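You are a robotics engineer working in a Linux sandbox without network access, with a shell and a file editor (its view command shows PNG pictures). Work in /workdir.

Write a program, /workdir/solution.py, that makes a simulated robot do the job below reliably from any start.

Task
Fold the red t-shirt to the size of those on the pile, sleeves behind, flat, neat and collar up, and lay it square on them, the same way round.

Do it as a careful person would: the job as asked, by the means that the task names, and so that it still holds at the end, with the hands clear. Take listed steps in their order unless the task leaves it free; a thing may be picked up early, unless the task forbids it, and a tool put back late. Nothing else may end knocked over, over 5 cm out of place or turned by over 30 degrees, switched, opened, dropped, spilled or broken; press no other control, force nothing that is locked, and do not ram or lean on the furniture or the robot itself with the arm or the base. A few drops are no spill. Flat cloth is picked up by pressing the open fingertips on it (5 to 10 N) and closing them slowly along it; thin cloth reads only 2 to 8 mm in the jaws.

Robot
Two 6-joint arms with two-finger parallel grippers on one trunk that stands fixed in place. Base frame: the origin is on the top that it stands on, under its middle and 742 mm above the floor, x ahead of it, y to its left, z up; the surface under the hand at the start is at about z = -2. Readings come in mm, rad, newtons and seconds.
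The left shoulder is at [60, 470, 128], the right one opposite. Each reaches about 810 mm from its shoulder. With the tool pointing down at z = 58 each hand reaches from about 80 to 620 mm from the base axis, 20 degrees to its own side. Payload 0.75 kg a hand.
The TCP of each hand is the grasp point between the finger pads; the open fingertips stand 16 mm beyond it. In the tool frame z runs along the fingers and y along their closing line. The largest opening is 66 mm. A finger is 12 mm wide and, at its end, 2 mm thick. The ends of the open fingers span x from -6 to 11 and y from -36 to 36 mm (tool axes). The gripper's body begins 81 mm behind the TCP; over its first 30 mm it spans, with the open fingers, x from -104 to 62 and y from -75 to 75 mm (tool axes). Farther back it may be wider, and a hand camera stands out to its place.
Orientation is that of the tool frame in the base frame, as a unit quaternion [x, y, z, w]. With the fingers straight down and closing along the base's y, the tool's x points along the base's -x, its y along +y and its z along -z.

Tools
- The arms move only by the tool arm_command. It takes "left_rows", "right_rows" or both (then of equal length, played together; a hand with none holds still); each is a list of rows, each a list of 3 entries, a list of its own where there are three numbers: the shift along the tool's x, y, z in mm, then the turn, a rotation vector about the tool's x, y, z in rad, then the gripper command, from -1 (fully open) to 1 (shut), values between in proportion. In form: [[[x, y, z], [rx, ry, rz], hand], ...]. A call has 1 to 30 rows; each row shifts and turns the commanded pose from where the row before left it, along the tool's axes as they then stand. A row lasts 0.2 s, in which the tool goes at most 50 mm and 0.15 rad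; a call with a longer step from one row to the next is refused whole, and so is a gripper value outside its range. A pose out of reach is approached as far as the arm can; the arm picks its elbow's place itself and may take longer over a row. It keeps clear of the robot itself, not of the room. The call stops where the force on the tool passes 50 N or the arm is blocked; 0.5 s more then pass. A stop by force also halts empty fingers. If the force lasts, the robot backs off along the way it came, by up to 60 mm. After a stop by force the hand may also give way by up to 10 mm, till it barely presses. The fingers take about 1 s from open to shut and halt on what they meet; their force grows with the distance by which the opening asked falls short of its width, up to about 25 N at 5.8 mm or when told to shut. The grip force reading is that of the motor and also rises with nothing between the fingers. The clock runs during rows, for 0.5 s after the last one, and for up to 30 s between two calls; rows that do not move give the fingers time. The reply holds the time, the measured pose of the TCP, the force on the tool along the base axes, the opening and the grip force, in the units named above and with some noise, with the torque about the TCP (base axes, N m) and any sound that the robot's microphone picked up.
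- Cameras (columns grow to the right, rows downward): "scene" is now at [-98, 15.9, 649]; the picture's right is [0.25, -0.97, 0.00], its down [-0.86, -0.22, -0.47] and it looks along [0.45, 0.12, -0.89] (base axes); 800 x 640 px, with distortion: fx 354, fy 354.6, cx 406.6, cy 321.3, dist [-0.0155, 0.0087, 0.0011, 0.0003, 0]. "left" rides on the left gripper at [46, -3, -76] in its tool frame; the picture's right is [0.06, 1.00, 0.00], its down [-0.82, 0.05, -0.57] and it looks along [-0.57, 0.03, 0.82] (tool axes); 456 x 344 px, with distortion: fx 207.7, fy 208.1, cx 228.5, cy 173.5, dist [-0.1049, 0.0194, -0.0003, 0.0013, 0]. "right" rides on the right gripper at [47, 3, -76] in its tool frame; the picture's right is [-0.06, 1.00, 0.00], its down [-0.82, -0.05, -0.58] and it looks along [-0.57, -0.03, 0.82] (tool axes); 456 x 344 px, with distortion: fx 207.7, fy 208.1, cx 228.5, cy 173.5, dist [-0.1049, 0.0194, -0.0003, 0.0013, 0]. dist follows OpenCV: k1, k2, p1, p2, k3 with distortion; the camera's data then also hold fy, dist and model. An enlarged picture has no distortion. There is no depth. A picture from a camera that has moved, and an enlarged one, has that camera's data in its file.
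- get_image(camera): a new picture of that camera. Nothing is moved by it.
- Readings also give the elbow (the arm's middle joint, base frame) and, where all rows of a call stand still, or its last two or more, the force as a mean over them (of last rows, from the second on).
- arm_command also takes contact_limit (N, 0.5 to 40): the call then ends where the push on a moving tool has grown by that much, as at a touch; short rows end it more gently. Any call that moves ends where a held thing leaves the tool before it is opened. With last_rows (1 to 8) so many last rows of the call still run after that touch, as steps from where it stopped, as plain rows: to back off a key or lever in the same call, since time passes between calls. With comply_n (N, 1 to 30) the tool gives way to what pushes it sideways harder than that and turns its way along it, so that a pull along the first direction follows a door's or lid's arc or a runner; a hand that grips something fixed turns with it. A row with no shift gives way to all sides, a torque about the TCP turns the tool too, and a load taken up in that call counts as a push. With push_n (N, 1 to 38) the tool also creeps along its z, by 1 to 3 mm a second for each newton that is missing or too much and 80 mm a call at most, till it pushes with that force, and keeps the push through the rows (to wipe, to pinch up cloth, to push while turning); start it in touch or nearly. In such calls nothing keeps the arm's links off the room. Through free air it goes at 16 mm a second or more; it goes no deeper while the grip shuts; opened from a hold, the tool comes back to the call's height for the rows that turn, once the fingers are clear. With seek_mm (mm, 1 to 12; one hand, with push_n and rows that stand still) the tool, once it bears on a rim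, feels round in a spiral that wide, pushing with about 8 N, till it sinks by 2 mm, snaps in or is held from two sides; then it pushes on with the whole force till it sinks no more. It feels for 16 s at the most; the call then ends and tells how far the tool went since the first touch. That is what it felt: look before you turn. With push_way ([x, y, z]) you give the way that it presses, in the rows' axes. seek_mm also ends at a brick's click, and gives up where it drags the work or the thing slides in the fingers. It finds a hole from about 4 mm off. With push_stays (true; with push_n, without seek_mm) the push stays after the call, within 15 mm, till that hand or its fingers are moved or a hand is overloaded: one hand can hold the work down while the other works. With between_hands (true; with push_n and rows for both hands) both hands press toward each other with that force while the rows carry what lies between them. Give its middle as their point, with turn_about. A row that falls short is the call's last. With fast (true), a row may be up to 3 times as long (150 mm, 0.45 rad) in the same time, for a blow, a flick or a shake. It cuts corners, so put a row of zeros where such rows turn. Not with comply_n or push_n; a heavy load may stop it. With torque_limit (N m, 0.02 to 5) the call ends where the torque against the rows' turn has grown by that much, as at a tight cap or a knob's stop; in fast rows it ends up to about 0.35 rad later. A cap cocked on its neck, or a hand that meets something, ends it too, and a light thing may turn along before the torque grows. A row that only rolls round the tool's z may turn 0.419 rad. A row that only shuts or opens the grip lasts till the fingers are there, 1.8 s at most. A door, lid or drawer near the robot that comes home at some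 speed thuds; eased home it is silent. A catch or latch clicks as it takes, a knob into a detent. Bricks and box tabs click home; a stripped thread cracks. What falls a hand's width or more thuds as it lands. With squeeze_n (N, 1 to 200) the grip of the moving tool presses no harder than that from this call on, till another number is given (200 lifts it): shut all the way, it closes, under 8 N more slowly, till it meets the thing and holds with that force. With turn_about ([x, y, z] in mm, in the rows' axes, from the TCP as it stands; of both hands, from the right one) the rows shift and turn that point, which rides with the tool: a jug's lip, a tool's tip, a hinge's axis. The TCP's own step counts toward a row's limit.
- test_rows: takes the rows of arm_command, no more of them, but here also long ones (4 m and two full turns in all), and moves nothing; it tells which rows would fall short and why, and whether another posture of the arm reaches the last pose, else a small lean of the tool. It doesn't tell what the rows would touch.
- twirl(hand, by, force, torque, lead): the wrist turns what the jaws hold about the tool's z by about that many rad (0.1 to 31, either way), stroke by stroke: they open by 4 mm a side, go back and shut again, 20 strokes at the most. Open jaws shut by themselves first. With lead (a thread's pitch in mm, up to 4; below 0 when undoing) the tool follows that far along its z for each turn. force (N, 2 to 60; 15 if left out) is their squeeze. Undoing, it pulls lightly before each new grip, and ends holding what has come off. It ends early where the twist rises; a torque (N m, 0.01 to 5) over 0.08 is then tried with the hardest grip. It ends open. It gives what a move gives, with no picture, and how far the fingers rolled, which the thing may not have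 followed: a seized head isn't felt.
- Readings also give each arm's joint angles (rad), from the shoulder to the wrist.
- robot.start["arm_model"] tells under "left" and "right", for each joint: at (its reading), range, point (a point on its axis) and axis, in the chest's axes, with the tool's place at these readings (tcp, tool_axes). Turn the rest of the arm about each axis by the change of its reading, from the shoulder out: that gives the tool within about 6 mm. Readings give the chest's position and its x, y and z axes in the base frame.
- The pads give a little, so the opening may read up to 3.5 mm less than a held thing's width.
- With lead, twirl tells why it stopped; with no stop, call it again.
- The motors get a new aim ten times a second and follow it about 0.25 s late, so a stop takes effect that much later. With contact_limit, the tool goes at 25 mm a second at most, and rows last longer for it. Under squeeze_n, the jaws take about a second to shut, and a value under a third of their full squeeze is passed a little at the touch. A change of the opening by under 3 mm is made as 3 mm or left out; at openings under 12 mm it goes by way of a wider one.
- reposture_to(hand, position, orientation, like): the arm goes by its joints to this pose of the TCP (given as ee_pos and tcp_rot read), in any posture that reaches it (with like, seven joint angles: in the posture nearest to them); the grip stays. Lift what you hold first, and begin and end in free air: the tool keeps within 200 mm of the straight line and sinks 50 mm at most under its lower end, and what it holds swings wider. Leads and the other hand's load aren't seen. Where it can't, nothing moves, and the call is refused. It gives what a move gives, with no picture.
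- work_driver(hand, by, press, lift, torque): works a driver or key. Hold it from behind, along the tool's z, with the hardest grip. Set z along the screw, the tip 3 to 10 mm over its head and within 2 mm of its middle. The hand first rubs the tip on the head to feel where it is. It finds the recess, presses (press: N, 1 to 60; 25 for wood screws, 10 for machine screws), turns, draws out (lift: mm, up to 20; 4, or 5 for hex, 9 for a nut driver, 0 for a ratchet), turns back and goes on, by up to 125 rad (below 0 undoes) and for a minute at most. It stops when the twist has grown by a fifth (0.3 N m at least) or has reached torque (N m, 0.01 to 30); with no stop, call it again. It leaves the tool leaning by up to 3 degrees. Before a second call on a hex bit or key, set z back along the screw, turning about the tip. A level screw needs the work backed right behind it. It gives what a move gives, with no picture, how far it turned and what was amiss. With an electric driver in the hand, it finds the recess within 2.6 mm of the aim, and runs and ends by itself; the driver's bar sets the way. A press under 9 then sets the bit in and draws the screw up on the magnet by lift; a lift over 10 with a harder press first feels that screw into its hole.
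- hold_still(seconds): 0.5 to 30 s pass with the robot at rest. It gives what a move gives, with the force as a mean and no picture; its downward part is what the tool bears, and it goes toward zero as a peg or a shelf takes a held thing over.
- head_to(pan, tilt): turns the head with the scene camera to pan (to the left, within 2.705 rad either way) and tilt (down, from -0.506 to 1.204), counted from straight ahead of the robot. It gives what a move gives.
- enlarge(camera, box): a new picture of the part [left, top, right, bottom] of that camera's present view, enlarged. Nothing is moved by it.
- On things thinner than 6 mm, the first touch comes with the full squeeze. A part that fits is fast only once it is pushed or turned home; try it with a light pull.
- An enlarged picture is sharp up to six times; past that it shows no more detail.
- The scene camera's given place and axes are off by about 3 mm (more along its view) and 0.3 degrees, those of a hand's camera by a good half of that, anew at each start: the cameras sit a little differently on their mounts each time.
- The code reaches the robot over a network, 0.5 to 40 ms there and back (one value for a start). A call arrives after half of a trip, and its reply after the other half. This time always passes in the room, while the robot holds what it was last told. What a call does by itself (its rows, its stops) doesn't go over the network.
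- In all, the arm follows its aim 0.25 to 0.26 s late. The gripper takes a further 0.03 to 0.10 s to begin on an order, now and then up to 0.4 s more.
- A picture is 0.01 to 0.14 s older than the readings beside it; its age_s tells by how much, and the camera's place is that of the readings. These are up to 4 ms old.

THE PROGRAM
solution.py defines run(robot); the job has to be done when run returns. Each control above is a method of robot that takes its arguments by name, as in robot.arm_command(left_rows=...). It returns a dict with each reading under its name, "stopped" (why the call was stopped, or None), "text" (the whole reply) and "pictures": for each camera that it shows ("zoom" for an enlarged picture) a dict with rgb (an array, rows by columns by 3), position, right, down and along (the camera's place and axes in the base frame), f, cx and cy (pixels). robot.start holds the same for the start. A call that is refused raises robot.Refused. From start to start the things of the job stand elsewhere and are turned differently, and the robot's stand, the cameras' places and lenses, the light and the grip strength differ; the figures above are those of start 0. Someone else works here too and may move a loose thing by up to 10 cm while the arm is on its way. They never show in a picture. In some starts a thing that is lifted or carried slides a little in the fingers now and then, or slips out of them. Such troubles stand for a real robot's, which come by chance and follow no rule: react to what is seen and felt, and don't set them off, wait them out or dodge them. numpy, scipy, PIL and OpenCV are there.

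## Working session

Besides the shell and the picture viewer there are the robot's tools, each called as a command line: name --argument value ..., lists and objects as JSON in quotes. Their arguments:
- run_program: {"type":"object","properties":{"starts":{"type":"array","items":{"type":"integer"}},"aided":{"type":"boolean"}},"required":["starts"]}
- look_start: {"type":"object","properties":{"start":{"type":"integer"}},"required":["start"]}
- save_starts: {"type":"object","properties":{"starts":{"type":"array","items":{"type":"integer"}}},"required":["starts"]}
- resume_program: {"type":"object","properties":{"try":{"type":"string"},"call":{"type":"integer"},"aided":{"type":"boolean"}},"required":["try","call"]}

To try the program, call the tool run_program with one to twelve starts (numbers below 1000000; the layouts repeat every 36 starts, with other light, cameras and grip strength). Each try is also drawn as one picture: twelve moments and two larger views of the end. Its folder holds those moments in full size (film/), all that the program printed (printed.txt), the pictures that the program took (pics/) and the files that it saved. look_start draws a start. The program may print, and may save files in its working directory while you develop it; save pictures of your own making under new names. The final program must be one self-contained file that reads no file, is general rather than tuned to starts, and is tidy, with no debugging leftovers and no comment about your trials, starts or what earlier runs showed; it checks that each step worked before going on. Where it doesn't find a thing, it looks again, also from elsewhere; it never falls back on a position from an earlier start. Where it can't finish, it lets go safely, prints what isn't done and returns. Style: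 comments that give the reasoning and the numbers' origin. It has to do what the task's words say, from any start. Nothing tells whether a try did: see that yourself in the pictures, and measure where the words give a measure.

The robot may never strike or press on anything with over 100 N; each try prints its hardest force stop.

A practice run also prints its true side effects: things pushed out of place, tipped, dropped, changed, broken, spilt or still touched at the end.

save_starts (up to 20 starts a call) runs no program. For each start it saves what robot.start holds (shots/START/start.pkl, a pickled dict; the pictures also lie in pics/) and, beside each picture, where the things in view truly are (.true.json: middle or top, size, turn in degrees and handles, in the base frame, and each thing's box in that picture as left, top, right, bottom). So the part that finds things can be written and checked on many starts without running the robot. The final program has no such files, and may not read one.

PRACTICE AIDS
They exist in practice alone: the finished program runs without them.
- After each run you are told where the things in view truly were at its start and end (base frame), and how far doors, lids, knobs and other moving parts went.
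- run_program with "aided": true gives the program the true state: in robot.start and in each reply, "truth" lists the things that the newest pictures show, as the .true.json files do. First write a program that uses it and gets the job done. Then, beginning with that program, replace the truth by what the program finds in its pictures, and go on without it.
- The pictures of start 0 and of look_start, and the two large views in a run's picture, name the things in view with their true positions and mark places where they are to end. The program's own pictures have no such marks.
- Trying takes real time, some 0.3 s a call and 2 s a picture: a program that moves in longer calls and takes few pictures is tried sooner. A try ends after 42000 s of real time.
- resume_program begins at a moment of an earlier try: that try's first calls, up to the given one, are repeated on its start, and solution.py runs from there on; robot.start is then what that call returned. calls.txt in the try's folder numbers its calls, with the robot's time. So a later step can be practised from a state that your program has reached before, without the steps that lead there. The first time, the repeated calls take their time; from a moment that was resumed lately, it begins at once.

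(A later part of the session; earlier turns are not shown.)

```bash
cd /workdir && sed -n 1,400p src/d_job.py
```

```text
# ------------------------------------------------------------------ room on the table

FAR_LIMIT = 615             # the room's wall may stand just beyond this x
ROBOT_FEET = np.concatenate([grid(-50 - 50j, 50 + 50j, 10).ravel(),         # the camera's mast
                             grid(-100 + 360j, 170 + 600j, 10).ravel(),     # the arms' base plates
                             grid(-100 - 600j, 170 - 360j, 10).ravel()])


# The shirt is laid on the pile by both hands. Here both reach all of the pile, each from a good side.
BERTH = Frame(275 - 230j, turn(-0.5))
WORKPLACE = Frame(225 + 200j, turn(-0.8))       # for the halved shirt
MID_TABLE = 330 + 90j                           # of the free part that both hands reach


def crowding(obstacles, places, margin=25):
    """How badly `places` come within `margin` of the obstacles (a cKDTree)."""
    gap = obstacles.query(xy(places), distance_upper_bound=margin)[0]
    return np.sum((1 - np.minimum(gap, margin) / margin) ** 2)


def choose_workplace(obstacles):
    """Where to lay the halved shirt: the frame in the middle of its fold, pointing to its collar.

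    It lies aslant, left of the pile's berth, so that the right hand still reaches its left shoulder.
    """
    shape = mirrored(np.array([-30 + 190j, 115 + 230j, 215 + 160j]), 10)

    def cost(frame):
        return (30 * crowding(obstacles, frame.at(shape), 20) + abs(frame.origin - WORKPLACE.origin)
                + 200 * abs(np.angle(frame.axis / WORKPLACE.axis)))

    return min((Frame(WORKPLACE.origin + shift, WORKPLACE.axis * turn(angle))
                for shift in grid(-30 - 40j, 30 + 0j, 10).ravel() for angle in (-0.1, 0, 0.1)), key=cost)


def choose_bed(obstacles):
    """Where to lay the shirt out flat: the frame in the middle of its hem, pointing to its collar."""
    shape = mirrored(np.array([-20 + 190j, 40 + 190j, 60 + 160j, 250 + 160j, 330 + 215j, 430 + 150j]), 10)

    def cost(frame):
        return (30 * crowding(obstacles, frame.at(shape), 30) + 0.5 * abs(frame.origin - (140 + 120j))
                + 100 * abs(np.angle(frame.axis) + 0.1))

    beds = [Frame(origin, turn(angle)) for origin in grid(140 + 60j, 160 + 180j, 10).ravel()
            for angle in np.arange(-0.3, 0.11, 0.1)]
    return min((bed for bed in beds if abs(bed.at(-155j) - MAST) > 135), key=cost)


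def choose_landing(obstacles, span):
    """Where to end a lay of the half-open shirt: the frame between two hands `span` apart."""
    shape = mirrored(np.array([35 + 1j * (span / 2 + 45), -50 + 1j * (span / 2 + 45), -130 + 180j, -320 + 165j]), 10)

    def cost(frame):
        return (30 * crowding(obstacles, frame.at(shape), 30) + abs(frame.origin.real - 520)
                + 0.3 * abs(frame.origin.imag - 120) + 150 * abs(np.angle(frame.axis)))

    return min((Frame(origin, turn(angle)) for origin in grid(440 - 40j, 530 + 200j, 10).ravel()
                for angle in np.arange(-0.3, 0.31, 0.1)), key=cost)


# ------------------------------------------------------------------ sliding the pile

FRICTION_RADIUS = 76        # the mean distance of the pile's underside from its middle


def near(frame, goal, distance, angle):
    return abs(frame.origin - goal.origin) < distance and abs(np.angle(frame.axis / goal.axis)) < angle


class Push:
    """Pushes that take a box from one frame to another along an arc. The frames may hold arrays.

    The box stays against both fingertips if the line of its friction on the table passes between them.
    """

    def __init__(self, box, start, goal):
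        self.box, self.start = box, start
        self.angle = np.angle(goal.axis / start.axis)
        self.way = start.own(goal.origin) * turn(-self.angle / 2) / np.sinc(self.angle / 2 / np.pi) + 1e-6
        self.inward = turn(np.round(np.angle(self.way) * 2 / np.pi) * np.pi / 2)
        corner = complex(box.length, box.width) / 2 / self.inward
        self.depth, breadth = np.abs(corner.real), np.abs(corner.imag)
        slant = np.angle(self.way / self.inward)
        line = -FRICTION_RADIUS ** 2 * self.angle / dot(self.way, self.inward) - self.depth * np.tan(slant)
        self.offset = np.clip(line, 52 - breadth, breadth - 52)        # both fingers well within the side
        travel = np.abs(self.way + 1j * self.angle * self.inward * (1j * self.offset - self.depth))
        self.cost = np.where((np.abs(slant) < 0.6) & (np.abs(line) < breadth - 35),
                             150 + travel + 400 * slant ** 2 + 0.02 * line ** 2, np.inf)

    def poses(self, obstacles, leans):
        """The right hand's way, or None if something is in it. The hand leans, so that only its tips touch."""
        parts = np.linspace(0, 1, 7)
        frames = [Frame(self.start.at(part * self.way * np.sinc(angle / 2 / np.pi) * turn(angle / 2)),
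                        self.start.axis * turn(angle)) for part, angle in zip(parts, parts * self.angle)]
        # The tips come down 30 mm from the pile, which gives by about 12 mm before it slides.
        stations = [(frames[0], 30)] + [(frame, -12) for frame in frames] + [(frames[-1], 20)]
        tips = np.array([frame.at(self.inward * complex(-self.depth - gap, self.offset)) for frame, gap in stations])
        ways = np.array([frame.axis * self.inward for frame, _ in stations])
        met = [crowding(obstacles, self.box._replace(frame=frame).filled(-6), 10) for frame in frames[::2]]
        if max(met) > met[0] or crowding(obstacles, np.r_[tips + 36j * ways, tips - 36j * ways], 15):
            return None
        for lean, facing in product(leans, (1, -1)):
            poses = [Pose(tip, TABLE_Z, orientation(facing * way, lean * way), FULL_OPENING)
                     for tip, way in zip(tips, ways)]
            if all(reachable("right", pose) and has_room("right", pose) for pose in poses):
                wrist_flips = np.abs(np.diff([joints("right", pose) for pose in poses], axis=0)).max() > 1
                if not wrist_flips:
                    return poses
        return None


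def plan_slide(box, goal, leeway, obstacles):
    """The hand's way for the first of the one or two pushes that take a box to `goal`, or None."""
    shifts, angles = np.array(list(product(np.r_[0, leeway * turn(np.arange(6) * np.pi / 3)], (-0.1, 0, 0.1)))).T
    ends = Frame(goal.origin + shifts, goal.axis * turn(angles.real))
    amiss = 2 * np.abs(shifts) + 200 * np.abs(angles)
    places = (box.frame.origin + goal.origin) / 2 + grid(-160 - 160j, 160 + 160j, 20).ravel()
    axes = box.frame.axis * (goal.axis / box.frame.axis) ** np.linspace(0, 1, 5)
    stops = Frame(*np.array([*zip(*ends), *product(places, axes)]).T)
    onward = Push(box, Frame(stops.origin[:, None], stops.axis[:, None]), ends).cost
    np.fill_diagonal(onward, 0)     # the first stops are the ends themselves
    onward += amiss
    costs = Push(box, box.frame, stops).cost + onward.min(axis=1)
    for leans, i in product([(0.55, 0.45, 0.35), (0.2, 0.1)], np.argsort(costs)[:np.isfinite(costs).sum()]):
        k = onward[i].argmin()
        stop, end = Frame(stops.origin[i], stops.axis[i]), Frame(ends.origin[k], ends.axis[k])
        poses = Push(box, box.frame, stop).poses(obstacles, leans)
        if poses and (i == k or Push(box, stop, end).poses(obstacles, leans)):
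            return poses
    return None


# ------------------------------------------------------------------ the job

GAZES = [(0.15, 0.95), (-0.35, 0.95), (0.6, 0.95), (0.0, 1.2)]      # the first takes in the whole top
HANG_Z = 470                # the shirt, 430 long, hangs free from here
MOST_LAYS, MOST_HALVINGS, MOST_STACKINGS, MOST_ATTEMPTS = 10, 3, 7, 7


def trail(pull):
    """(ahead of the fold's place, above the table, tilt of the hands) for laying the shirt down halved.

    Going on while still high drags the hem's half straight before the other one comes down on it. Tilting the
    hands lets it hang lower. Each brings the hem about 18 mm farther out, and each is one unit of `pull`.
    """
    drag, tilt = min(pull, 1), 0.45 * max(pull - 1, 0)
    return [(260 + 60 * drag, 280, tilt), (260 + 55 * drag, 240 - 35 * drag, tilt), (205 - 15 * drag, 190, tilt),
            (120, 105 - 15 * drag, 0.7 * tilt), (0, 10, 0)]


class Zigzag(namedtuple("Zigzag", "along aside angle width sweep")):
    """The hands' way for laying the hanging halved shirt on the pile, relative to that.

    Going right and down, they drag the right sleeve and side onto the pile. Where they turn back, the right fold
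    forms. Going left they lay the front over it, and the short left side is drawn under as it meets the pile.
    The hanging shirt bends toward its cross fold, so the hands come in from `sweep` nearer the collar's end.
    """

    def frame(self, pile):
        return pile.frame.carry(Frame(complex(self.along, self.aside), turn(self.angle)))

    def stations(self):
        """(place, height above the pile, tilt of the hands)"""
        left = 0.5j * self.width
        return [(self.sweep + 160j, 345, 0), (0.3 * self.sweep + 4j - left, self.width + 5, 0.3),
                (0.15 * self.sweep + 9j - left, self.width - 55, 0.5),
                (-33j, 55, 0.7), (40j, 36, 0.7), (left - 13j, 24, 0.7)]

    def amended(self, packet):
        """The way that best undoes the overhangs which this one gave. Part of them is chance, so not in full."""
        effects = np.array([OUTWARD.real, OUTWARD.imag, 70 * dot(1j * ENDWARD, OUTWARD), np.abs(OUTWARD.imag) / 2,
                            (0, 0.1, 0, -0.06, -0.26, 0, 0, 0)])
        weighted = effects / np.array([9, 6, 4, 5, 5, 7, 4, 4]) ** 2        # each gauge's scatter
        stiffness = np.diag(1 / np.array([20, 20, 0.06, 20, 40]) ** 2)      # how far each is likely to be off
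        # The sides are never quite straight, so they are aimed a little inside the pile's.
        # Moving the right fold by a few mm also brings the collar nearer to the middle.
        wanted = np.clip(-3 - packet.aside / 3, -5, 2) * np.abs(OUTWARD.imag)
        change = np.linalg.solve(weighted @ effects.T + stiffness, weighted @ (wanted - packet.overhangs))
        return Zigzag(*np.clip(self + 0.8 * change, (-50, -40, -0.2, 150, -40), (50, 40, 0.2, 205, 100)))


class Job:
    def __init__(self, robot):
        self.robot = robot
        self.arms = Arms(robot)
        self.gaze = None
        self.pile = None        # where the pile was last known to be
        self.top = None         # the red shirt's box, while it lies on the pile and hides it
        self.home = None        # where the pile stood before it was slid
        self.floor = TABLE_Z    # the table's height as last felt
        self.waist = WAIST      # amended by how this cloth slides on this table
        self.obstacles = self.taken = cKDTree(xy(ROBOT_FEET))
        self.tried = []         # where the hands last laid the hanging shirt down, or failed to get hold of it

    # ---- looking

    def picture(self, camera):
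        return Picture(self.robot.get_image(camera=camera)["pictures"][camera])

    def close_up(self, overview, places, height):
        pixels = overview.pixels(xyz(places, TABLE_Z + height))
        size = overview.red.shape[::-1]
        box = np.r_[np.maximum(pixels.min(axis=0) - 20, 0), np.minimum(pixels.max(axis=0) + 20, size)]
        return Picture(self.robot.enlarge(camera="scene", box=box.astype(int).tolist())["pictures"]["zoom"])

    def search(self, name, find):
        """Look round till `find` finds its thing in a picture. Returns both."""
        for gaze in GAZES:
            if gaze != self.gaze:
                self.robot.head_to(pan=gaze[0], tilt=gaze[1])
                self.gaze = gaze
            picture = self.picture("scene")
            found = find(picture)
            if found is not None:
                return picture, found
        raise Failed(f"{name} is nowhere to be seen")

    def see_shirt(self, height=3):
        """The shirt's outline, taking its edge to lie `height` above the table, and the picture it is from."""
        overview, rough = self.search("the red t-shirt", lambda picture: picture.shirt(height))
        picture = self.close_up(overview, rough.points, height)
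        return picture.shirt(height) or rough, picture

    def see_pile(self, turned=1):
        """Under the red shirt the pile is followed by that; `turned` is about how far it has been turned since."""
        if self.top:
            before = self.top.frame
            self.top = fit_box(self.see_shirt(PACKET_HEIGHT)[0], before.axis * turned)
            self.pile = self.pile._replace(frame=self.top.frame.carry(before.relative(self.pile.frame)))
        else:
            about = self.pile and self.pile.frame.axis * turned
            overview, rough = self.search("the pile", lambda picture: find_pile(picture, about))
            self.pile = find_pile(self.close_up(overview, rough.filled(30), PILE_HEIGHT), about) or rough
        return self.pile

    def survey(self):
        """Note what stands on the table, or is to stand there."""
        picture, pile = self.search("the pile", find_pile)
        self.obstacles = cKDTree(xy(np.r_[pile.filled(12), find_tub(picture), ROBOT_FEET]))
        self.taken = cKDTree(np.r_[self.obstacles.data, xy(pile._replace(frame=BERTH).filled(12))])

    def park(self, hands=HANDS, aside=470):
        """Take the hands out of the camera's view of the table."""
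        ways = {}
        for hand in hands:
            now, place = self.arms.aim[hand], complex(250, SIDE[hand] * aside)
            facing = turn(-np.clip(joints(hand, now)[5], -EASY_ROLL, EASY_ROLL))
            ways[hand] = self.arms.swing(hand, carrying(hand, place, 230, facing, now.opening))
        self.arms.move(ways)
        for hand in hands:
            self.arms.settle(hand)

    # ---- pinching

    def view(self, hand):
        return self.picture(hand), self.arms.read(hand)

    def pinch(self, grips, outline):
        """Pinch the shirt's edge with one hand or both. Returns where they have closed, as the scene camera sees it."""
        arms, poses, self.tried = self.arms, plan_pinch(grips), []
        if poses is None:
            raise Failed("the shirt's edge is out of reach")
        arms.move({hand: arms.swing(hand, looking(hand, pose)) for hand, pose in poses.items()})
        views = {hand: self.view(hand) for hand in grips}
        shifts = {hand: hand_error([views[hand]], outline, grip.place) for hand, grip in grips.items()}
        if None in shifts.values():
            raise Failed("the shirt no longer lies as it was seen")
        empty = list(grips)
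        for deeper in (0, 4, 8):
            goals = {hand: poses[hand].moved(shifts[hand] - deeper * grips[hand].outward, 20 + outline.height,
                                             opening=grips[hand].opening + 2 * deeper) for hand in empty}
            arms.move({hand: [goal] for hand, goal in goals.items()})
            arms.touch_down(empty)
            arms.move({hand: [arms.pressed(hand).moved(up=-deeper / 3)] for hand in empty})
            wanted = {hand: goal.place - shifts[hand] for hand, goal in goals.items()}
            self.correct(wanted, grips, outline, views, shifts)
            arms.shut({hand: -grips[hand].scoop * grips[hand].outward for hand in empty})
            empty = [hand for hand in empty if not arms.holds(hand)]
            if not empty:
                return {hand: arms.read(hand).place - shifts[hand] for hand in grips}
            arms.move({hand: [goals[hand].moved(opening=0), goals[hand]] for hand in empty})
        self.tried = [grip.place for grip in grips.values()]
        raise Failed("the fingers did not get hold of the cloth")

    def correct(self, wanted, grips, outline, views, shifts):
        """With the fingertips down their height is certain: look again, and set them down anew if they are off."""
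        arms = self.arms
        for _ in range(2):
            ways = {}
            for hand, place in wanted.items():
                now, aim = arms.read(hand), arms.aim[hand]
                floor = now.lowest - (not grips[hand].dip) * outline.height / 3
                shift = hand_error([views[hand], self.view(hand)], outline, grips[hand].place, floor)
                shifts[hand] = shifts[hand] if shift is None else shift
                error = place + shifts[hand] - now.place
                if abs(error) > 4.5:
                    lifted = aim._replace(z=now.z + 20 + outline.height)
                    ways[hand] = [lifted, lifted.moved(error), aim.moved(error)]
            if not ways:
                return
            arms.move(ways, step=[46, 10, 14])
            wanted = {hand: wanted[hand] for hand in ways}

    def release(self, hands, wipe=None, opening=26):
        """Open, stroke the pinched edge flat in the direction `wipe`, and draw back."""
        ways = {}
        for hand in hands:
            opened = self.arms.aim[hand].moved(opening=opening)
            wiped = opened.moved(wipe[hand] if wipe else 0)
            ways[hand] = [opened, wiped, withdrawn(hand, wiped, 80)]
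        self.arms.move(ways, step=[20, 14, 40])

    def let_go(self):
        """After a mishap: lay what is still held on the table, trailing it so that it stays spread; clear the hands."""
        arms = self.arms
        holding = [hand for hand in HANDS if arms.holds(hand) and arms.read(hand).z > TABLE_Z + 25]
        others = [hand for hand in HANDS if hand not in holding]
        if others:
            self.release(others, opening=36)
            self.park(others)
        if holding:
            held = {hand: arms.aim[hand] for hand in holding}
            middle = np.mean([pose.place for pose in held.values()])
            end = choose_landing(self.obstacles, 300)
            stations = ((middle, 250), (end.at(-250), HANG_Z), (end.at(-290), 340), (end.at(-20), TABLE_Z + 30))
            arms.move({hand: [easy_pose(hand, pose.place - middle + place, z, pose.facing) for place, z in stations]
                       for hand, pose in held.items()})
            self.release(holding, opening=36)
            self.park(holding)

    def recover(self):
        """Let go with care; if that fails too, just open the hands and raise them."""
        for steps in ([self.let_go], [lambda: self.release(HANDS, opening=50), self.park], [self.park]):
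            try:
                for step in steps:
                    step()
                return
            except Failed as trouble:
                print(f"While letting go: {trouble}.")

    # ---- spreading the shirt out

    def spread(self):
        """Lift the shirt and lay it down till it lies flat and face up, hem toward the robot.

        Hanging it by the cuffs brings out the hem, and hanging it by the hem the rest, so these take turns.
        """
        by_hem = False
        for count in range(MOST_LAYS):
            outline, picture = self.see_shirt()
            chest = find_chest(outline, picture)
            if find_flat(outline, chest, 10 + count):
                return
            self.survey()
            corners = find_hem_corners(outline, chest)
            grips = corners and share_out([corner_grip(corner, 7) for corner in corners])
            in_vain = grips and by_hem and self.just_tried(corners)
            face_down = not chest and outline.area > 0.87 * FLAT_AREA
            by_hem = grips and plan_pinch(grips) and (face_down or not in_vain)
            try:
                if not by_hem:
                    self.lay_by_corners(picture.shirt(7) or outline, chest)
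                elif in_vain:
                    self.turn_over(grips, outline)
                else:
                    self.lay_by_hem(grips, outline)
            except Failed as trouble:
                print(f"Trying again: {trouble}.")
                self.let_go()
        raise Failed("the shirt would not lie flat")

    def just_tried(self, corners):
        return self.tried and all(np.abs(np.array(self.tried) - corner[0]).min() < 70 for corner in corners)

    def lay_by_corners(self, outline, chest):
        """Hanging from both cuffs, the shirt falls open. They lie to either side of the chest; where
        that doesn't show, try what may be the hem, or else two corners far apart, which bring out the others."""
        def worth(pair):
            (a, _, bend_a), (b, _, bend_b) = pair
            if self.just_tried(pair):
                return 0
            if chest:
                return abs(chest.own(a).imag - chest.own(b).imag) + 0.4 * sum(min(chest.own(c).real, 0) for c in (a, b))
            hem = min(bend_a, bend_b) > 0.9 and could_be_hem(outline, a, b)
            return abs(a - b) + 40 * (min(bend_a, 1.6) + min(bend_b, 1.6)) + 250 * hem

        def free(grips):
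            outer_fingers = np.array([grip.place + 20 * grip.outward for grip in grips.values()])
            return not crowding(self.obstacles, outer_fingers, 12) and plan_pinch(grips)

        choices = [share_out([corner_grip(corner) for corner in pair])
                   for pair in sorted(combinations(outline.corners(), 2), key=worth, reverse=True)]
        astray = MID_TABLE - outline.points.mean()
        if not any(map(free, choices[:1])) and abs(astray) > 100:
            leading = sorted(outline.corners(), key=lambda corner: -dot(corner[0], unit(astray)) - 30 * corner[2])
            for corner, hand in product(leading, HANDS):
                if free({hand: corner_grip(corner)}):
                    return self.drag(hand, corner_grip(corner), outline, 110 * unit(astray))
```

```bash
cd /workdir && sed -n 400,760p src/d_job.py
```

```text
                    return self.drag(hand, corner_grip(corner), outline, 110 * unit(astray))
        grips = next(filter(free, choices), None)
        if grips is None:
            raise Failed("no two corners of the shirt are in reach")
        self.pinch(grips, outline)
        hanger = self.hang(choose_landing(self.obstacles, 400), 470)
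        hanger.lay(choose_landing(self.obstacles, hanger.span))
        self.tried = hanger.places()
        self.release(HANDS, opening=36)
        self.park()

    def drag(self, hand, grip, outline, by):
        """Draw the shirt over the table by one corner."""
        self.pinch({hand: grip}, outline)
        now = self.arms.aim[hand]
        way = [carrying(hand, now.place + shift, TABLE_Z + 30, now.facing) for shift in (0, by)]
        self.arms.move({hand: way}, step=30)
        self.release([hand], opening=40)
        self.park([hand])

    def lay_by_hem(self, grips, outline):
        """Hanging from its hem corners the shirt is a plain sheet, and is laid down as one."""
        self.pinch(grips, outline)
        bed = choose_bed(self.taken)
        hanger = self.hang(bed, 2 * HEM.imag - 10)
        hanger.go([(bed.along(ahead), z) for ahead, z in ((435, HANG_Z), (430, 425), (210, 195), (10, TABLE_Z + 10))])
        self.tried = hanger.places()
        self.release(HANDS, wipe={hand: bed.ahead * (-8 + 8j * SIDE[hand]) for hand in HANDS}, opening=32)
        self.park()

    def turn_over(self, grips, outline):
        """The shirt lies face down. Turn it by over a quarter, so that each hand can take the other hem corner."""
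        self.pinch(grips, outline)
        hanger, end = Hanger(self.arms, EASY_ROLL), Frame(MID_TABLE - 20 - 80j, turn(1.8))
        hanger.lift(Frame(end.at(100), turn(0.6)))
        hanger.go([(Frame(end.at(100), turn(1.2)), 380), (end.along(80), 100), (end, TABLE_Z + 12)])
        left, right = hanger.places()
        self.release(HANDS, opening=32)
        self.park()
        outline = self.see_shirt()[0]
        self.lay_by_hem({hand: corner_grip(min(outline.corners(), key=lambda corner: abs(corner[0] - place)))
                         for hand, place in zip(HANDS, (right, left))}, outline)

    def hang(self, end, widest):
        """Lift the pinched shirt clear of the table and draw its top edge straight."""
        hanger = Hanger(self.arms, EASY_ROLL)
        above = Frame(270 + 1j * end.origin.imag, 1)
        hanger.lift(above)
        for _ in range(5):
            slack = self.slack()
            if slack < 4 or hanger.span >= widest:
                break
            hanger.span = min(hanger.span + min(slack, 110), widest)
            hanger.go([(above, HANG_Z)], step=25)
        return hanger

    def slack(self):
        """How much longer the sagging top edge of the hanging shirt is than the way between the hands."""
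        left, right = (self.arms.read(hand) for hand in HANDS)
        span, parts, drops = abs(right.place - left.place), np.linspace(0.15, 0.85, 15), np.arange(0, 220, 3)
        picture = self.picture("scene")
        places = left.place + parts * (right.place - left.place)
        cloth = picture.sample(picture.red | picture.yellow, places[:, None], (left.z + right.z) / 2 - TABLE_Z - drops)
        sag = drops[cloth.argmax(axis=1)]
        return np.sort(np.hypot(parts * span, sag) + np.hypot((1 - parts) * span, sag))[-2] - span

    # ---- folding

    def halve(self):
        """Lift the shirt at its sides, half way up, and lay it down toward the robot: the hem goes under the collar."""
        outline, picture = self.see_shirt()
        waist = find_flat(outline, find_chest(outline, picture), 25, self.waist)
        if waist is None:
            raise Failed("the shirt no longer lies flat")
        grips = {}
        for hand in HANDS:
            across = 1j * SIDE[hand] * waist.ahead
            grips[hand] = Grip(outline.edge(waist.origin + HEM.imag * across, across) - 5 * across, across, 30, 0.2,
                               waist.ahead)
        self.pinch(grips, outline)
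        goal = choose_workplace(self.taken)
        hanger = Hanger(self.arms, FULL_ROLL)
        hanger.go([(hanger.start, 150)], step=35)
        hanger.span = max(hanger.span, 2 * HEM.imag - 36)
        rise, pull = [(hanger.start, 280)], 1
        for count in range(MOST_HALVINGS):
            hanger.go(rise + [(goal.along(ahead), TABLE_Z + z, tilt) for ahead, z, tilt in trail(pull)], step=35)
            miss = find_halved(*self.see_shirt(6), goal).lead - LEAD
            if count == 0:      # in case all has to be done again: moving the fold moves the hem twice as far
                self.waist = np.clip(self.waist - miss / 2, WAIST - 16, WAIST + 8)
            if abs(miss) < 8 + 3 * count or (miss > 0 and pull == 0):
                break
            # The fold gets slacker with each lay, which adds about 4 mm.
            rise, pull = [(goal.along(110), 120), (goal.along(230), 260)], np.clip(pull - (miss + 4) / 18, 0, 3)
        self.release(HANDS, wipe={hand: 10j * SIDE[hand] * goal.ahead for hand in HANDS}, opening=30)
        self.park()
        return goal

    def lift_halved(self, laid):
        """Lift the halved shirt by both ends of the line of its left side fold, with all its layers.
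        Returns the hanger, and how far the shirt's middle is from the hanger's, toward the cross fold."""
        outline, picture = self.see_shirt(6)
        half = find_halved(outline, picture, laid)
        if not -18 < half.lead - LEAD < 15:
            raise Failed("the hem did not come to lie at the shoulders")
        if abs(half.collar.imag) > 20:
            raise Failed("the halves lie askew on each other")
        ahead = half.frame.ahead
        inner, outer = half.shoulder + np.sort((0, half.lead))
        opening = min(44 + 1.5 * abs(outer - inner), FULL_OPENING)
        fold = outline.edge(half.frame.at(1j * (CREASE - 6)), -ahead)
        place = outer + 10 - opening / 2
        held = self.pinch({"left": Grip(fold + 4 * ahead, -ahead, 34, 0.2, -1j * ahead, 0.12, 6),
                           "right": Grip(half.frame.at(place), ahead, opening, 0.2, 1j * ahead, 7 / opening,
                                         1.15 * (place - inner + 19).real)}, outline)
        self.floor = self.arms.read("left").lowest - 4      # the pinched cloth is under the fingertips
        hanger = Tenter(self.arms, FULL_ROLL)
        hanger.span += 15       # what the pinches have gathered
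        hanger.go([(hanger.start.along(-back), z, 0, inward)
                   for back, z, inward in ((5, 45, 0.6), (30, 120, 1), (110, 260, 1), (170, 395, 1))], step=35)
        return hanger, half.frame.own((held["left"] + held["right"]) / 2).real - half.collar.real / 2

    def stack(self, hanger, middle, strictness):
        """Lay the hanging shirt on the pile with both sides under it. Measure it before letting go,
        and if it is off, lift it again and lay it with that allowed for."""
        way = Zigzag(middle + 14, 0, 0, self.pile.width, 20)
        for count in range(MOST_STACKINGS):
            pile = self.see_pile()
            if not near(pile.frame, BERTH, 45, 0.4):
                fault = "the pile has been moved"
                break
            frame = way.frame(pile)
            self.cross_pile(hanger, frame, way.stations(), 30)
            packet = judge_packet(*self.see_shirt(PACKET_HEIGHT), pile, hanger.places())
            fault = max(packet.faults, key=packet.faults.get)
            if packet.faults[fault] < strictness + 0.05 * count:
                self.top = packet.box
                self.release(HANDS, wipe={hand: -14 * SIDE[hand] * frame.ahead for hand in HANDS}, opening=18)
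                self.park(aside=560)
                return
            self.cross_pile(hanger, frame, [(20j, 120, 0.5), (0j, 240, 0.2), (70j, 370, 0), (270j, 370, 0)], 46)
            if packet.faults[fault] > 3:
                break       # a layer is not in the pinch and hangs out
            way = way.amended(packet)
        hanger.go([(hanger.start.along(-back), TABLE_Z + z, 0, inward)
                   for back, z, inward in ((230, 330, 1), (130, 190, 0.6), (0, 25, 0))])
        self.release(HANDS, opening=36)
        raise Failed(f"the shirt would not lie neatly: {fault}")

    def cross_pile(self, hanger, frame, stations, step):
        for place, height, tilt in stations:
            eased = 0.96 if height < 30 else 1      # a taut crease would spring back when it is let go
            hanger.go([(frame.carry(Frame(place, eased * 1j)), self.floor + PILE_HEIGHT + height, -tilt)], step)
            hanger.make_up_for_sag()

    def pat(self):
        """Press the folds down with the open fingertips, so that they don't stand hollow."""
        frame, z = self.top.frame, self.floor + PILE_HEIGHT
        spots = frame.at(np.array([85 + 50j, 10 + 45j, -65 + 45j, -70 - 45j, 10 - 45j, 85 - 25j]))
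        way = [carrying("right", spot, z + up, frame.ahead, 40) for spot in spots for up in (65, 10, 10, 65)]
        self.arms.approach("right", way[0])
        self.arms.move({"right": way}, step=35)
        self.park(["right"], 560)

    def inspect(self, strictness):
        """With the hands clear, check the shirt on the pile against the task's measures."""
        self.top, _, _, faults = judge_packet(*self.see_shirt(PACKET_HEIGHT), self.pile)
        fault = max(faults, key=faults.get)
        if faults[fault] > strictness:
            raise Failed(f"the shirt is on the pile, but {fault}")

    def take_off(self):
        """If the shirt lies on the pile, pinch it on top, near the collar's end, and lay it on the table again."""
        arms, outline, spots = self.arms, self.see_shirt(PACKET_HEIGHT)[0], self.pile.filled(-25)
        spots = spots[outline.covers(spots) & (outline.distance(spots) > 30)]
        if len(spots):
            spot = spots[np.abs(spots - self.pile.frame.at(45)).argmin()]
            above = carrying("right", spot, TABLE_Z + PACKET_HEIGHT + 40, unit(spot - SHOULDER["right"]), 44)
            arms.approach("right", above)
            # The pile is so soft that the fingers have to sink below its top to press with a few newtons.
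            arms.move({"right": [above._replace(z=self.floor + PILE_HEIGHT - 8)]}, step=12)
            arms.shut({"right": 0})
            if not arms.holds("right"):
                raise Failed("the shirt lies badly on the pile and the fingers did not get hold of it")
            self.top = None
            self.let_go()
        self.top = None

    # ---- sliding the pile

    def slide_pile(self, goal):
        """Push the pile to `goal`, looking after each push. Tells whether it has come near enough."""
        pile = self.see_pile()
        for count in range(6):
            if near(pile.frame, goal, 20 + 3 * count, 0.18):        # short pushes only dent the soft pile
                break
            in_way = ROBOT_FEET if self.top else np.r_[ROBOT_FEET, self.see_shirt()[0].filled()]
            plans = (plan_slide(pile, goal, leeway, cKDTree(xy(in_way))) for leeway in (12, 20, 30))
            poses = next(filter(None, plans), None)
            if poses is None:
                break
            self.arms.move({"right": self.arms.swing("right", withdrawn("right", poses[0], 155))})
            turned = 1
            if self.pile_unmoved():
                self.home = self.home or pile.frame
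                turned = self.shove(poses)
            self.park(["right"], 600)
            pile = self.see_pile(turned)
        return near(pile.frame, goal, 36, 0.3)

    def pile_unmoved(self):
        """Whether none of the pile's top shows beside where it was last seen."""
        picture, box = self.picture("scene"), self.top or self.pile
        around = box.filled(120)
        around = around[box.beyond(around).max(axis=1) > 22]
        colour, height = (picture.red, PACKET_HEIGHT) if self.top else (picture.green, PILE_HEIGHT - 10)
        return picture.sample(colour, around, height).sum() < 12

    def shove(self, poses):
        """Push with the right hand's open fingertips, just clear of the table, along `poses`. Returns its turn."""
        arms = self.arms
        arms.move({"right": [poses[0].moved(up=25)]})
        try:
            arms.touch_down(["right"])
            z = np.clip(arms.read("right").z, TABLE_Z + 1, TABLE_Z + 9) + 9
        except Failed:
            z = TABLE_Z + 12        # over the table's edge; its height is known well enough without
        try:
            arms.move({"right": [pose._replace(z=z) for pose in [arms.aim["right"], *poses[1:]]]}, step=20)
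        except Failed as trouble:
            print(f"A push ended early: {trouble}.")
        arms.move({"right": [withdrawn("right", arms.aim["right"], 150)]})
        return arms.aim["right"].facing / poses[0].facing

    def return_pile(self):
        if self.home and not self.slide_pile(self.home):
            raise Failed("the pile is not back in its place")

    # ---- all of it

    def attempt(self, strictness):
        self.park(aside=600)
        if self.pile:
            self.take_off()
        at_berth = self.slide_pile(BERTH)       # at first the crumpled shirt may be in the way
        self.spread()
        if not (at_berth and self.pile_unmoved() or self.slide_pile(BERTH)):
            raise Failed("the pile cannot be brought within reach of both hands")
        self.survey()
        self.stack(*self.lift_halved(self.halve()), strictness)
        self.pat()
        self.inspect(strictness + 0.2)


def corner_grip(corner, bite=10):
    place, outward = corner[:2]
    return Grip(place - bite * outward, outward, 18 + 2 * bite, 0.7)


def share_out(grips):
    """Of two grips, the one farther left goes to the left hand."""
    return dict(zip(HANDS, sorted(grips, key=lambda grip: -grip.place.imag)))


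def easy_pose(hand, place, z, facing):
    """The carrying pose that comes as near to `facing` as it can with little roll of the wrist."""
    away = unit(place - SHOULDER[hand])
    return carrying(hand, place, z, away * turn(np.clip(np.angle(facing / away), -EASY_ROLL, EASY_ROLL)))


class Hanger:
    """Both hands carrying the cloth as one rigid bar. They turn with it, up to a wrist's roll of `most_roll`."""

    def __init__(self, arms, most_roll):
        self.arms, self.most_roll = arms, most_roll
        left, right = self.places()
        self.span = abs(left - right)
        self.start = Frame((left + right) / 2, -1j * unit(left - right))
        self.pinched = dict(arms.aim)
        self.sag = dict.fromkeys(HANDS, 0)

    def places(self):
        return [self.arms.read(hand).place for hand in HANDS]

    def place(self, hand, frame):
        return frame.at(0.5j * SIDE[hand] * self.span)

    def facing(self, hand, frame):
        pinched = self.pinched[hand]
        before, away = (unit(place - SHOULDER[hand]) for place in (pinched.place, self.place(hand, frame)))
        roll = np.angle([pinched.facing / before, frame.axis / self.start.axis, before / away]).sum()
        return away * turn(np.clip(roll, -self.most_roll, self.most_roll))

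    def poses(self, frame, z, tilt=0):
        return carrying_both([self.place(hand, frame) for hand in HANDS], [z + self.sag[hand] for hand in HANDS],
                             [self.facing(hand, frame) for hand in HANDS], tilt * frame.axis)

    def make_up_for_sag(self):
        """Aim as much higher as the soft arms now hang below their aim."""
        self.sag = {hand: self.arms.aim[hand].z - self.arms.read(hand).z for hand in HANDS}

    def go(self, stations, step=46):
        poses = [self.poses(*station) for station in stations]
        self.arms.move(dict(zip(HANDS, zip(*poses))), step=step)
        if not all(self.arms.holds(hand) for hand in HANDS):
            raise Failed("the cloth slipped out of the fingers")

    def lift(self, above):
        """Straight up at first, so that nothing is dragged; then up to the full height."""
        slackened = Frame(self.start.origin, 0.95 * self.start.axis)
        half_way = Frame((self.start.origin + above.origin) / 2, unit(self.start.axis + above.axis))
        self.go([(slackened, 130), (half_way, 320), (above, HANG_Z)])

    def lay(self, end):
        """Go forward a little faster than down: the cloth then lays itself out under the hands."""
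        run = next(back for back in range(470, -1, -10)
                   if all(self.place(hand, end.along(-back)).real > 85
                          and abs(self.place(hand, end.along(-back)) - SHOULDER[hand]) > 145 for hand in HANDS))
        self.go([(Frame(end.at(-part * run), end.axis), 10 + part * 385) for part in np.linspace(1, 0, 7)])


class Tenter(Hanger):
    """Both hands holding the ends of a crease taut.

    A pinch from above turns the cloth's edge up. So the hands lean toward each other, which unbends it.
    """

    def poses(self, frame, z, tilt=0, inward=1):
        turned = Rotation.from_rotvec([0, 0, np.angle(frame.axis / self.start.axis)]).as_matrix()
        poses = []
        for hand in HANDS:
            leaned = leaning(tilt * frame.axis) @ leaning(-1j * SIDE[hand] * 1.1 * inward * frame.axis)
            rot = leaned @ turned @ self.pinched[hand].rot
            poses.append(nearest_reachable(hand, Pose(self.place(hand, frame), z + self.sag[hand], rot, 0)))
        return poses


def run(robot):
    job = Job(robot)

    def carry_out(step, *arguments):
        """Returns what went wrong, if anything; the hands are then emptied and taken clear."""
        try:
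            return step(*arguments)
        except Failed as trouble:
            job.recover()
            return trouble

    for count in range(MOST_ATTEMPTS):
        # At first only a lay well within the measures will do, as the camera is a few millimetres unsure.
        trouble = carry_out(job.attempt, 0.62 + 0.05 * count)
        if not trouble:
            break
        print(f"Attempt {count + 1} failed: {trouble}.")
    undone = [trouble, carry_out(job.return_pile) and carry_out(job.return_pile)]
    if not any(undone):
        undone.append(carry_out(job.inspect, 1.2))
    for trouble in filter(None, undone):
        print(f"Not done: {trouble}.")
    if not any(undone):
        print("The red t-shirt lies folded on the pile.")
```

```bash
cd /workdir && cat src/z_dev.py && cat dev/t_gap.py && cat dev/t_346.py && cat dev/t_tub.py && cat dev/mk.sh && cat mk.sh && cat dev/ed.py
```

```text
# ================= DEV ONLY =================
import os, sys, time, pickle, traceback
from PIL import Image
START = int(os.getcwd().split('start')[-1]) if 'start' in os.getcwd() else -1
T0 = time.time(); D = {'n': 0, 'truth': [], 'raw': None, 'view': None, 'h': 0}
def c2(z): return f"({z.real:.0f},{z.imag:.0f})"
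class Spy:
    def __init__(s, rb): s.rb = rb; s.start = rb.start; s.Refused = rb.Refused; s.calls = 0
    def __getattr__(s, name):
        f = getattr(s.rb, name)
        def g(**kw):
            r = f(**kw); s.calls += 1
            if r.get('pictures'):
                D['raw'] = list(r['pictures'].values())[0]
                if kw.get('camera') == 'scene': D['truth'] = r.get('truth') or []
            if name == 'arm_command':
                st = [x.name for x in traceback.extract_stack()[:-1] if x.name not in ('move', 'play', 'g', 'w')][-2:]
                hs = [h for h in HANDS if h + '_rows' in kw]
                ex = [l.replace('approached as far as the arm can', '')[:170] for l in r['text'].split('\n') if 'reach' in l or 'sound' in l or 'short' in l]
                sp = (r['stopped'] or '').replace('the force on the tool changed by as much as was asked', 'touch').split(';')[0]
                print(f"#{s.calls} [{time.time()-T0:.0f} {r['time']:.1f}] {'/'.join(st)} n{len(kw[hs[0]+'_rows'])}", *[f"| {h[0]} {np.round(np.array(r[h+'_ee_pos'])+16*Rotation.from_quat(r[h+'_tcp_rot']).as_matrix()[:,2]).astype(int)} F{np.round(r[h+'_contact_force']).astype(int)} o{r[h+'_opening']}" for h in hs], sp, ex or '')
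            return r
        return g
def topv(raw, x0, x1, y0, y1, z, s=1.):
    p = Picture(raw); X, Y = np.meshgrid(np.arange(x1, x0, -s), np.arange(y1, y0, -s), indexing='ij')
    P = (np.stack([X, Y, np.full(X.shape, z)], -1) - p.position) @ p.axes.T; x, y = P[..., 0] / P[..., 2], P[..., 1] / P[..., 2]
    r2 = x * x + y * y; k = 1 + p.distortion[0] * r2 + p.distortion[1] * r2 * r2
    return cv2.remap(raw['rgb'], (p.lens[0, 0] * x * k + p.lens[0, 2]).astype(np.float32), (p.lens[1, 1] * y * k + p.lens[1, 2]).astype(np.float32), cv2.INTER_LINEAR)
def wrap(cls, name):
    def deco(fn):
        old = getattr(cls, name)
        def w(*a, **k): return fn(old, *a, **k)
        setattr(cls, name, w); return fn
    return deco
def red_truth(): return next((t for t in D['truth'] if t['name'] == 'red t-shirt'), None)
@wrap(Job, 'see_shirt')
def _(old, s, height=3):
    o, p = old(s, height); D['n'] += 1; t = red_truth(); n = f"t{D['n']:02d}"
    pickle.dump((D['raw'], t, D['truth']), open(n + '.pkl', 'wb'))
    lo = complex(o.points.real.min(), o.points.imag.min()); hi = complex(o.points.real.max(), o.points.imag.max()); m = (lo + hi) / 2
    R = 300 if max((hi - lo).real, (hi - lo).imag) > 310 else 175; sc = R / 250
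    x1, y1 = m.real + R, m.imag + R; tv = topv(D['raw'], x1 - 2 * R + .01, x1, y1 - 2 * R + .01, y1, TABLE_Z + height, sc).copy()
    P = lambda z: (int((y1 - z.imag) / sc), int((x1 - z.real) / sc))
    for x in range(0, 700, 100): cv2.putText(tv, f'-{x}', (0, P(x + 0j)[1] + 4), 0, .4, (0, 160, 255))
    for y in range(-700, 700, 100): cv2.putText(tv, f'|{y}', (P(y * 1j)[0] - 2, 495), 0, .4, (0, 160, 255))
    if t and 'own_corners' in t:
        for i, c in enumerate(t['own_corners'] + [t['neck']]): q = P(complex(*c[:2])); cv2.circle(tv, q, 3, (0, 0, 255), -1); cv2.putText(tv, str(i), q, 0, .5, (0, 0, 255))
    D['view'] = (n, tv, P); Image.fromarray(tv).save(n + '.png')
    print('LOOK', n, f'call {s.robot.calls} area {o.area/1000:.0f}', t and {k: (np.array(v).astype(int).tolist() if k != 'lies_open' else v) for k, v in t.items() if k not in ('name', 'box', 'corners')})
    return o, p
@wrap(Job, 'pinch')
def _(old, s, grips, outline, *a, **k):
    n, tv, P = D['view']; poses = plan_pinch(grips)
    for h, g in grips.items():
        cv2.line(tv, P(g.place - g.outward * g.opening / 2), P(g.place + g.outward * g.opening / 2), (0, 255, 0) if h == 'left' else (0, 255, 255), 2)
        print('PINCH', h, c2(g.place), f'out {np.degrees(np.angle(g.outward)):.0f}', poses and f'facing {np.degrees(np.angle(poses[h].facing)):.0f} lean {poses[h].lean:.2f}')
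    Image.fromarray(tv).save(n + '.png')
    return old(s, grips, outline, *a, **k)
@wrap(Job, 'view')
def _(old, s, hand):
    r = old(s, hand); r[0].raw = D['raw']; r[0].hand = hand; return r
_he = hand_error
def hand_error(views, outline, place, floor=None):
    box = {}
    def tr(f, e, a):
        if f.f_code.co_name == 'hand_error' and e == 'return': box.update(f.f_locals)
    sys.setprofile(tr); r = _he(views, outline, place, floor); sys.setprofile(None); D['h'] += 1; n = f"h{D['h']:02d}"
    pickle.dump(([(v.raw, tuple(p)) for v, p in views], outline.points, outline.height, place, floor, red_truth()), open(n + '.pkl', 'wb'))
    if 'error' not in box: print('  sight', n, 'nothing'); return r
    e = box['error']; print('  sight', views[0][0].hand, n, r is not None and c2(r), f"z {e[2]:.0f} rot {np.round(e[3:] * 100).astype(int)} agree {box['agreeing']:.2f}")
    pic, pose = views[-1]; q = Picture(pic.raw); R = Rotation.from_rotvec(e[3:]); t = pose.point((0, 0, 0))
    q.position = t + e[:3] + R.apply(q.position - t); q.axes = R.apply(q.axes); im = pic.raw['rgb'].copy(); P3 = xyz(np.r_[outline.points[::2], place], TABLE_Z + outline.height)
    ok = ((P3 - q.position) @ q.axes[2]) > .5 * np.linalg.norm(P3 - q.position, axis=1)
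    for k, px in enumerate(q.pixels(P3)):
        if ok[k]: cv2.circle(im, tuple(px.astype(int).tolist()), *((4, (0, 255, 0)) if k == len(P3) - 1 else (1, (0, 0, 255))), -1)
    Image.fromarray(im).save(n + '.png'); return r
@wrap(Job, 'slack')
def _(old, s):
    r = old(s); print(f"  slack {r:.0f} span {abs(s.arms.read('left').place-s.arms.read('right').place):.0f}"); return r
def own_truth(f):
    t = red_truth(); return t and [c2(f.own(complex(*q[:2]))) + f'{q[2]:.0f}' for q in t['own_corners'] + [t['neck']]]
_ff = find_flat
def find_flat(o, chest, *a):
    r = _ff(o, chest, *a); hem = find_square_end(o, chest, 190)
    if hem: print('FLAT', bool(r), f'{abs(hem.axis):.2f} len {hem.own(o.points).real.max():.0f} free {free_length(o, hem):.0f}', chest and c2(hem.own(chest.origin)), own_truth(r or hem))
    return r
_jp = judge_packet
def judge_packet(o, p, pile, held=()):
    b, ov, aside, faults = r = _jp(o, p, pile, held); t = red_truth(); g = next((q for q in D['truth'] if 'green' in q['name']), None); D['ptop'] = ptop = D.get('ptop') or 32
    print('PACK', D.get('tag', ''), D['view'][0], c2(pile.frame.own(b.frame.origin)), f'{np.degrees(np.angle(b.frame.axis / pile.frame.axis)):.0f} {b.length:.0f}x{b.width:.0f} col {aside:.0f}', ov.round().astype(int).tolist(),
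          ' '.join(f'{k}{v*100:.0f}' for k, v in zip('LWEABJSKMCV', faults.values())), t and f"| mean {t['centre'][2]-ptop:.0f} top {t['top_z']-ptop:.0f} " + ' '.join(own_truth(pile.frame)), g and 'green ' + c2(pile.frame.own(complex(*g['centre'][:2]))))
    G = pile.frame.at(grid(-150 - 130j, 149 + 129j, 1))[::-1, ::-1]; px = p.pixels(xyz(G, TABLE_Z + PACKET_HEIGHT)).astype(np.float32); im = cv2.remap(D['raw']['rgb'], px[..., 0], px[..., 1], 1).copy()
    P = lambda q: (int(130 - pile.frame.own(q).imag), int(150 - pile.frame.own(q).real))
    for B, c in ((pile, (0, 160, 0)), (b, (0, 0, 255))): cv2.polylines(im, [np.array([P(q) for q in B.frame.at(np.add.outer((-B.length, B.length), (-1j * B.width, 1j * B.width)).ravel() / 2)[[0, 1, 3, 2]]])], True, c, 1)
    cv2.putText(im, D.get('tag', '') + f' {max(faults.values()):.2f}', (2, 295), 0, .5, (0, 0, 255)); Image.fromarray(im).save('p' + D['view'][0][1:] + '.png')
    pickle.dump(tuple(pile.frame) + tuple(pile[1:]), open('p' + D['view'][0][1:] + '.pkl', 'wb'))
    return r
@wrap(Job, 'inspect')
def _(old, s, k):
    D['tag'] = 'free'
    try: return old(s, k)
    finally: D['tag'] = ''
@wrap(Job, 'shove')
def _(old, s, p):
    print(f'PUSH {c2(p[0].place)}->{c2(p[-2].place)} f{np.degrees(np.angle(p[0].facing)):4.0f}>{np.degrees(np.angle(p[-1].facing)):4.0f} l{p[0].lean:.2f}'); return old(s, p)
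for _n in ('lay_by_corners', 'lay_by_hem', 'turn_over', 'pat', 'drag', 'halve', 'take_off', 'return_pile'):
    @wrap(Job, _n)
    def _(old, s, *a, _n=_n):
        print('DO', _n, f'call {s.robot.calls} [{time.time()-T0:.0f}]')
        if time.time() - T0 > D.get('limit', 1e9) and _n != 'return_pile': raise TimeoutError
        return old(s, *a)
_fh = find_halved
def find_halved(o, p, laid):
    r = _fh(o, p, laid)
    print('HALF', c2(laid.own(r.frame.origin)), f'{np.degrees(np.angle(r.frame.axis / laid.axis)):.0f}', own_truth(r.frame), 'collar', c2(r.collar), 'hem-sh', round(r.lead))
    return r
@wrap(Job, 'see_pile')
def _(old, s, *a):
    b = old(s, *a); g = next((q for q in D['truth'] if 'green' in q['name']), None)
    if g and not s.top: D['ptop'] = g['top_z']
    print('PILE', c2(b.frame.origin), f'{np.degrees(np.angle(b.frame.axis)):.0f} {b.length:.0f}x{b.width:.0f}', *[t['name'][7] + c2(complex(*t['centre'][:2])) for t in D['truth'] if 'folded' in t['name']]); return b
@wrap(Zigzag, 'frame')
def _(old, s, pile):
    print('WAY', [round(float(v), 2 if i == 2 else None) for i, v in enumerate(s)]); return old(s, pile)
_run = run
def run(robot):
    sys.stdout = open('log.txt', 'w', buffering=1)
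    try: (globals().get('experiment') or _run)(Spy(robot))
    except Exception: traceback.print_exc(file=sys.stdout)
exec(open('/workdir/dev/t_tub.py').read().split("if __name__=='__main__':\n  print")[0])
print(cKDTree(np.zeros((0,2))).query(np.zeros((2,3,2)))[0].min())
CAM=np.array([[0.06,1,0],[-.82,.05,-.57],[-.57,.03,.82]])
def pose(f):
    q=json.load(open(f)); R=np.array([q['right'],q['down'],q['along']]).T@CAM; t=np.array(q['position'])-R@(46,-3,-92); return Pose(complex(*t[:2]),t[2],R,0)
for d in sorted(glob.glob('runs/05[3489]_start*')+glob.glob('runs/06*_start*')+glob.glob('runs/04[56]*_start*')):
    s=int(d.split('start')[-1]); fs=sorted(glob.glob(d+'/pics/*scene.png'),key=lambda f:int(f.split('/')[-1].split('_')[0]))
    tub=cKDTree(xy(find_tub(Picture(load(fs[1]))))); out=[]
    P=[(int(f.split('/')[-1].split('_')[0]),pose(f)) for f in glob.glob(d+'/pics/*left.json')]; P.sort(key=lambda a:a[0])
    for (n,a),(m,b) in zip(P[1:],P[2:]):
        if a.z>50:
            g=tub_gap(tub,[a,b.moved(up=23),b] if b.z<40 else [a])
            if g<30: out.append(f"{n}{c2(b.place) if b.z<40 else 'look'} l{a.lean:.1f} gap {g:.0f}")
    if out: print(d[5:],s%36,*out[:7],sep=' | ')
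exec(open('/workdir/dev/dbl.py').read())
d='/workdir/runs/060_start346/pics/'
class Stop(Exception): pass
for n in (276,306,315,335,344,378,393,416,442):
    ov=Picture(load(d+f'{n}_scene.png')); p=Picture(load(d+f'{n+1}_zoom.png')); o=p.shirt(3)
    j=Job.__new__(Job); j.tried=[]; tub=find_tub(ov); j.obstacles=cKDTree(xy(np.r_[find_pile(ov).filled(12),tub,ROBOT_FEET])); j.tub=cKDTree(xy(tub))
    def pinch(grips,outline):
        for h,q in plan_pinch(grips).items():
            b=q.point(BODY); print(n,h,c2(q.place),f'face {np.degrees(np.angle(q.facing)):.0f} lean {q.lean:.2f} tub n={len(tub)} gap tip {np.abs(tub-q.place).min():.0f}',[(int(np.abs(tub-complex(x,y)).min()),int(z)) for x,y,z in b] if h=='left' else '', 'look',c2(looking(h,q).place),int(looking(h,q).z))
        raise Stop
    j.pinch=pinch
    try: j.lay_by_corners(p.shirt(7),find_chest(o,p))
    except Stop: pass
for f in sorted(glob.glob(d+'*left.json')):
    n=int(f.split('/')[-1][:3])
    if 300<n<470: q=json.load(open(f)); print(n,np.round(q['position']).astype(int),np.round(q['along'],2),end=' | ')
exec(open('/workdir/dev/dbl.py').read())
TUBS={}
for d in sorted(glob.glob('/workdir/shots/*')):
    for f in glob.glob(d+'/pics/*.true.json'):
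        T=json.load(open(f))['things']; t=next((q for q in T if 'tub' in q['name']),None)
        if t: TUBS[int(d.split('/')[-1])%36]=Box(Frame(complex(*t['centre'][:2]),turn(np.radians(t['yaw']))),*t['size'][:2])
if __name__=='__main__':
  print(sorted((int(b.frame.at(complex(b.length,-b.width)/2).imag),k) for k,b in TUBS.items()))
  out=[];ims=[]
  for d in sorted(glob.glob('runs/05[3489]_start*')+glob.glob('runs/06*_start*')):
    s=int(d.split('start')[-1]); b=TUBS.get(s%36)
    if not b: continue
    raw=load(d+'/pics/005_scene.png') if os.path.exists(d+'/pics/005_scene.png') else load(d+'/pics/004_scene.png'); p=Picture(raw); tub=find_tub(p)
    side=b.frame.at(np.linspace(-b.length/2+15,b.length/2-15,20)-.5j*b.width); side=side[side.real<620]
    miss=np.abs(side[:,None]-tub).min(axis=1).max() if len(tub) else 999
    im=raw['rgb'].copy(); im[p.blue]=im[p.blue]*.5+(0,0,127)
    for q in p.pixels(xyz(tub[::2],66)).astype(int) if len(tub) else []: cv2.circle(im,tuple(q.tolist()),0,(255,255,0))
    im=im[150:380,130:400].copy(); label(im,f'{s} {miss:.0f}'); out.append((int(miss),s,len(tub),im))
  out.sort(key=lambda o:-o[0]); print([o[:3] for o in out[:14]]); sheet([o[3] for o in out[:12]],6)
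#!/bin/bash
# mock runs in parallel, short summary
for s in "$@"; do timeout 500 python3 /workdir/dev/mock.py $s >/dev/null & done; wait
for s in "$@"; do echo -n "== $s: "; grep -vE "^(#|LOOK|PINCH|PILE|FLAT|HALF|HANG|WAY|  sight|  slack|    )" /tmp/mock/000_start$s/log.txt | sed -E 's/^DO (\S+).*/\1/; s/^PUSH.*/push/; s/^PACK (\S*) .*/[\1]/; s/lay_by_//' | cut -c1-110 | uniq | head -${N:-30} | tr '\n' ' '; echo; done
#!/bin/bash
# mk.sh [exp file] : dev build ; mk.sh final : clean build
cd /workdir
if [ "$1" = final ]; then cat src/[a-y]_*.py > solution.py; else cat src/[a-y]_*.py src/z_dev.py $1 > solution.py; fi
python3 -m py_compile solution.py && wc -l solution.py
def sub(p,a,b):
    s=open(p).read(); assert s.count(a)==1,(p,a,s.count(a)); open(p,'w').write(s.replace(a,b))
def between(p,a,b,new):
    s=open(p).read(); i=s.index(a); j=s.index(b,i) if b else len(s); open(p,'w').write(s[:i]+new+s[j:])
A,B,C,J,Z=['/workdir/src/'+f for f in ('a_base.py','b_see.py','c_arms.py','d_job.py','z_dev.py')]
```

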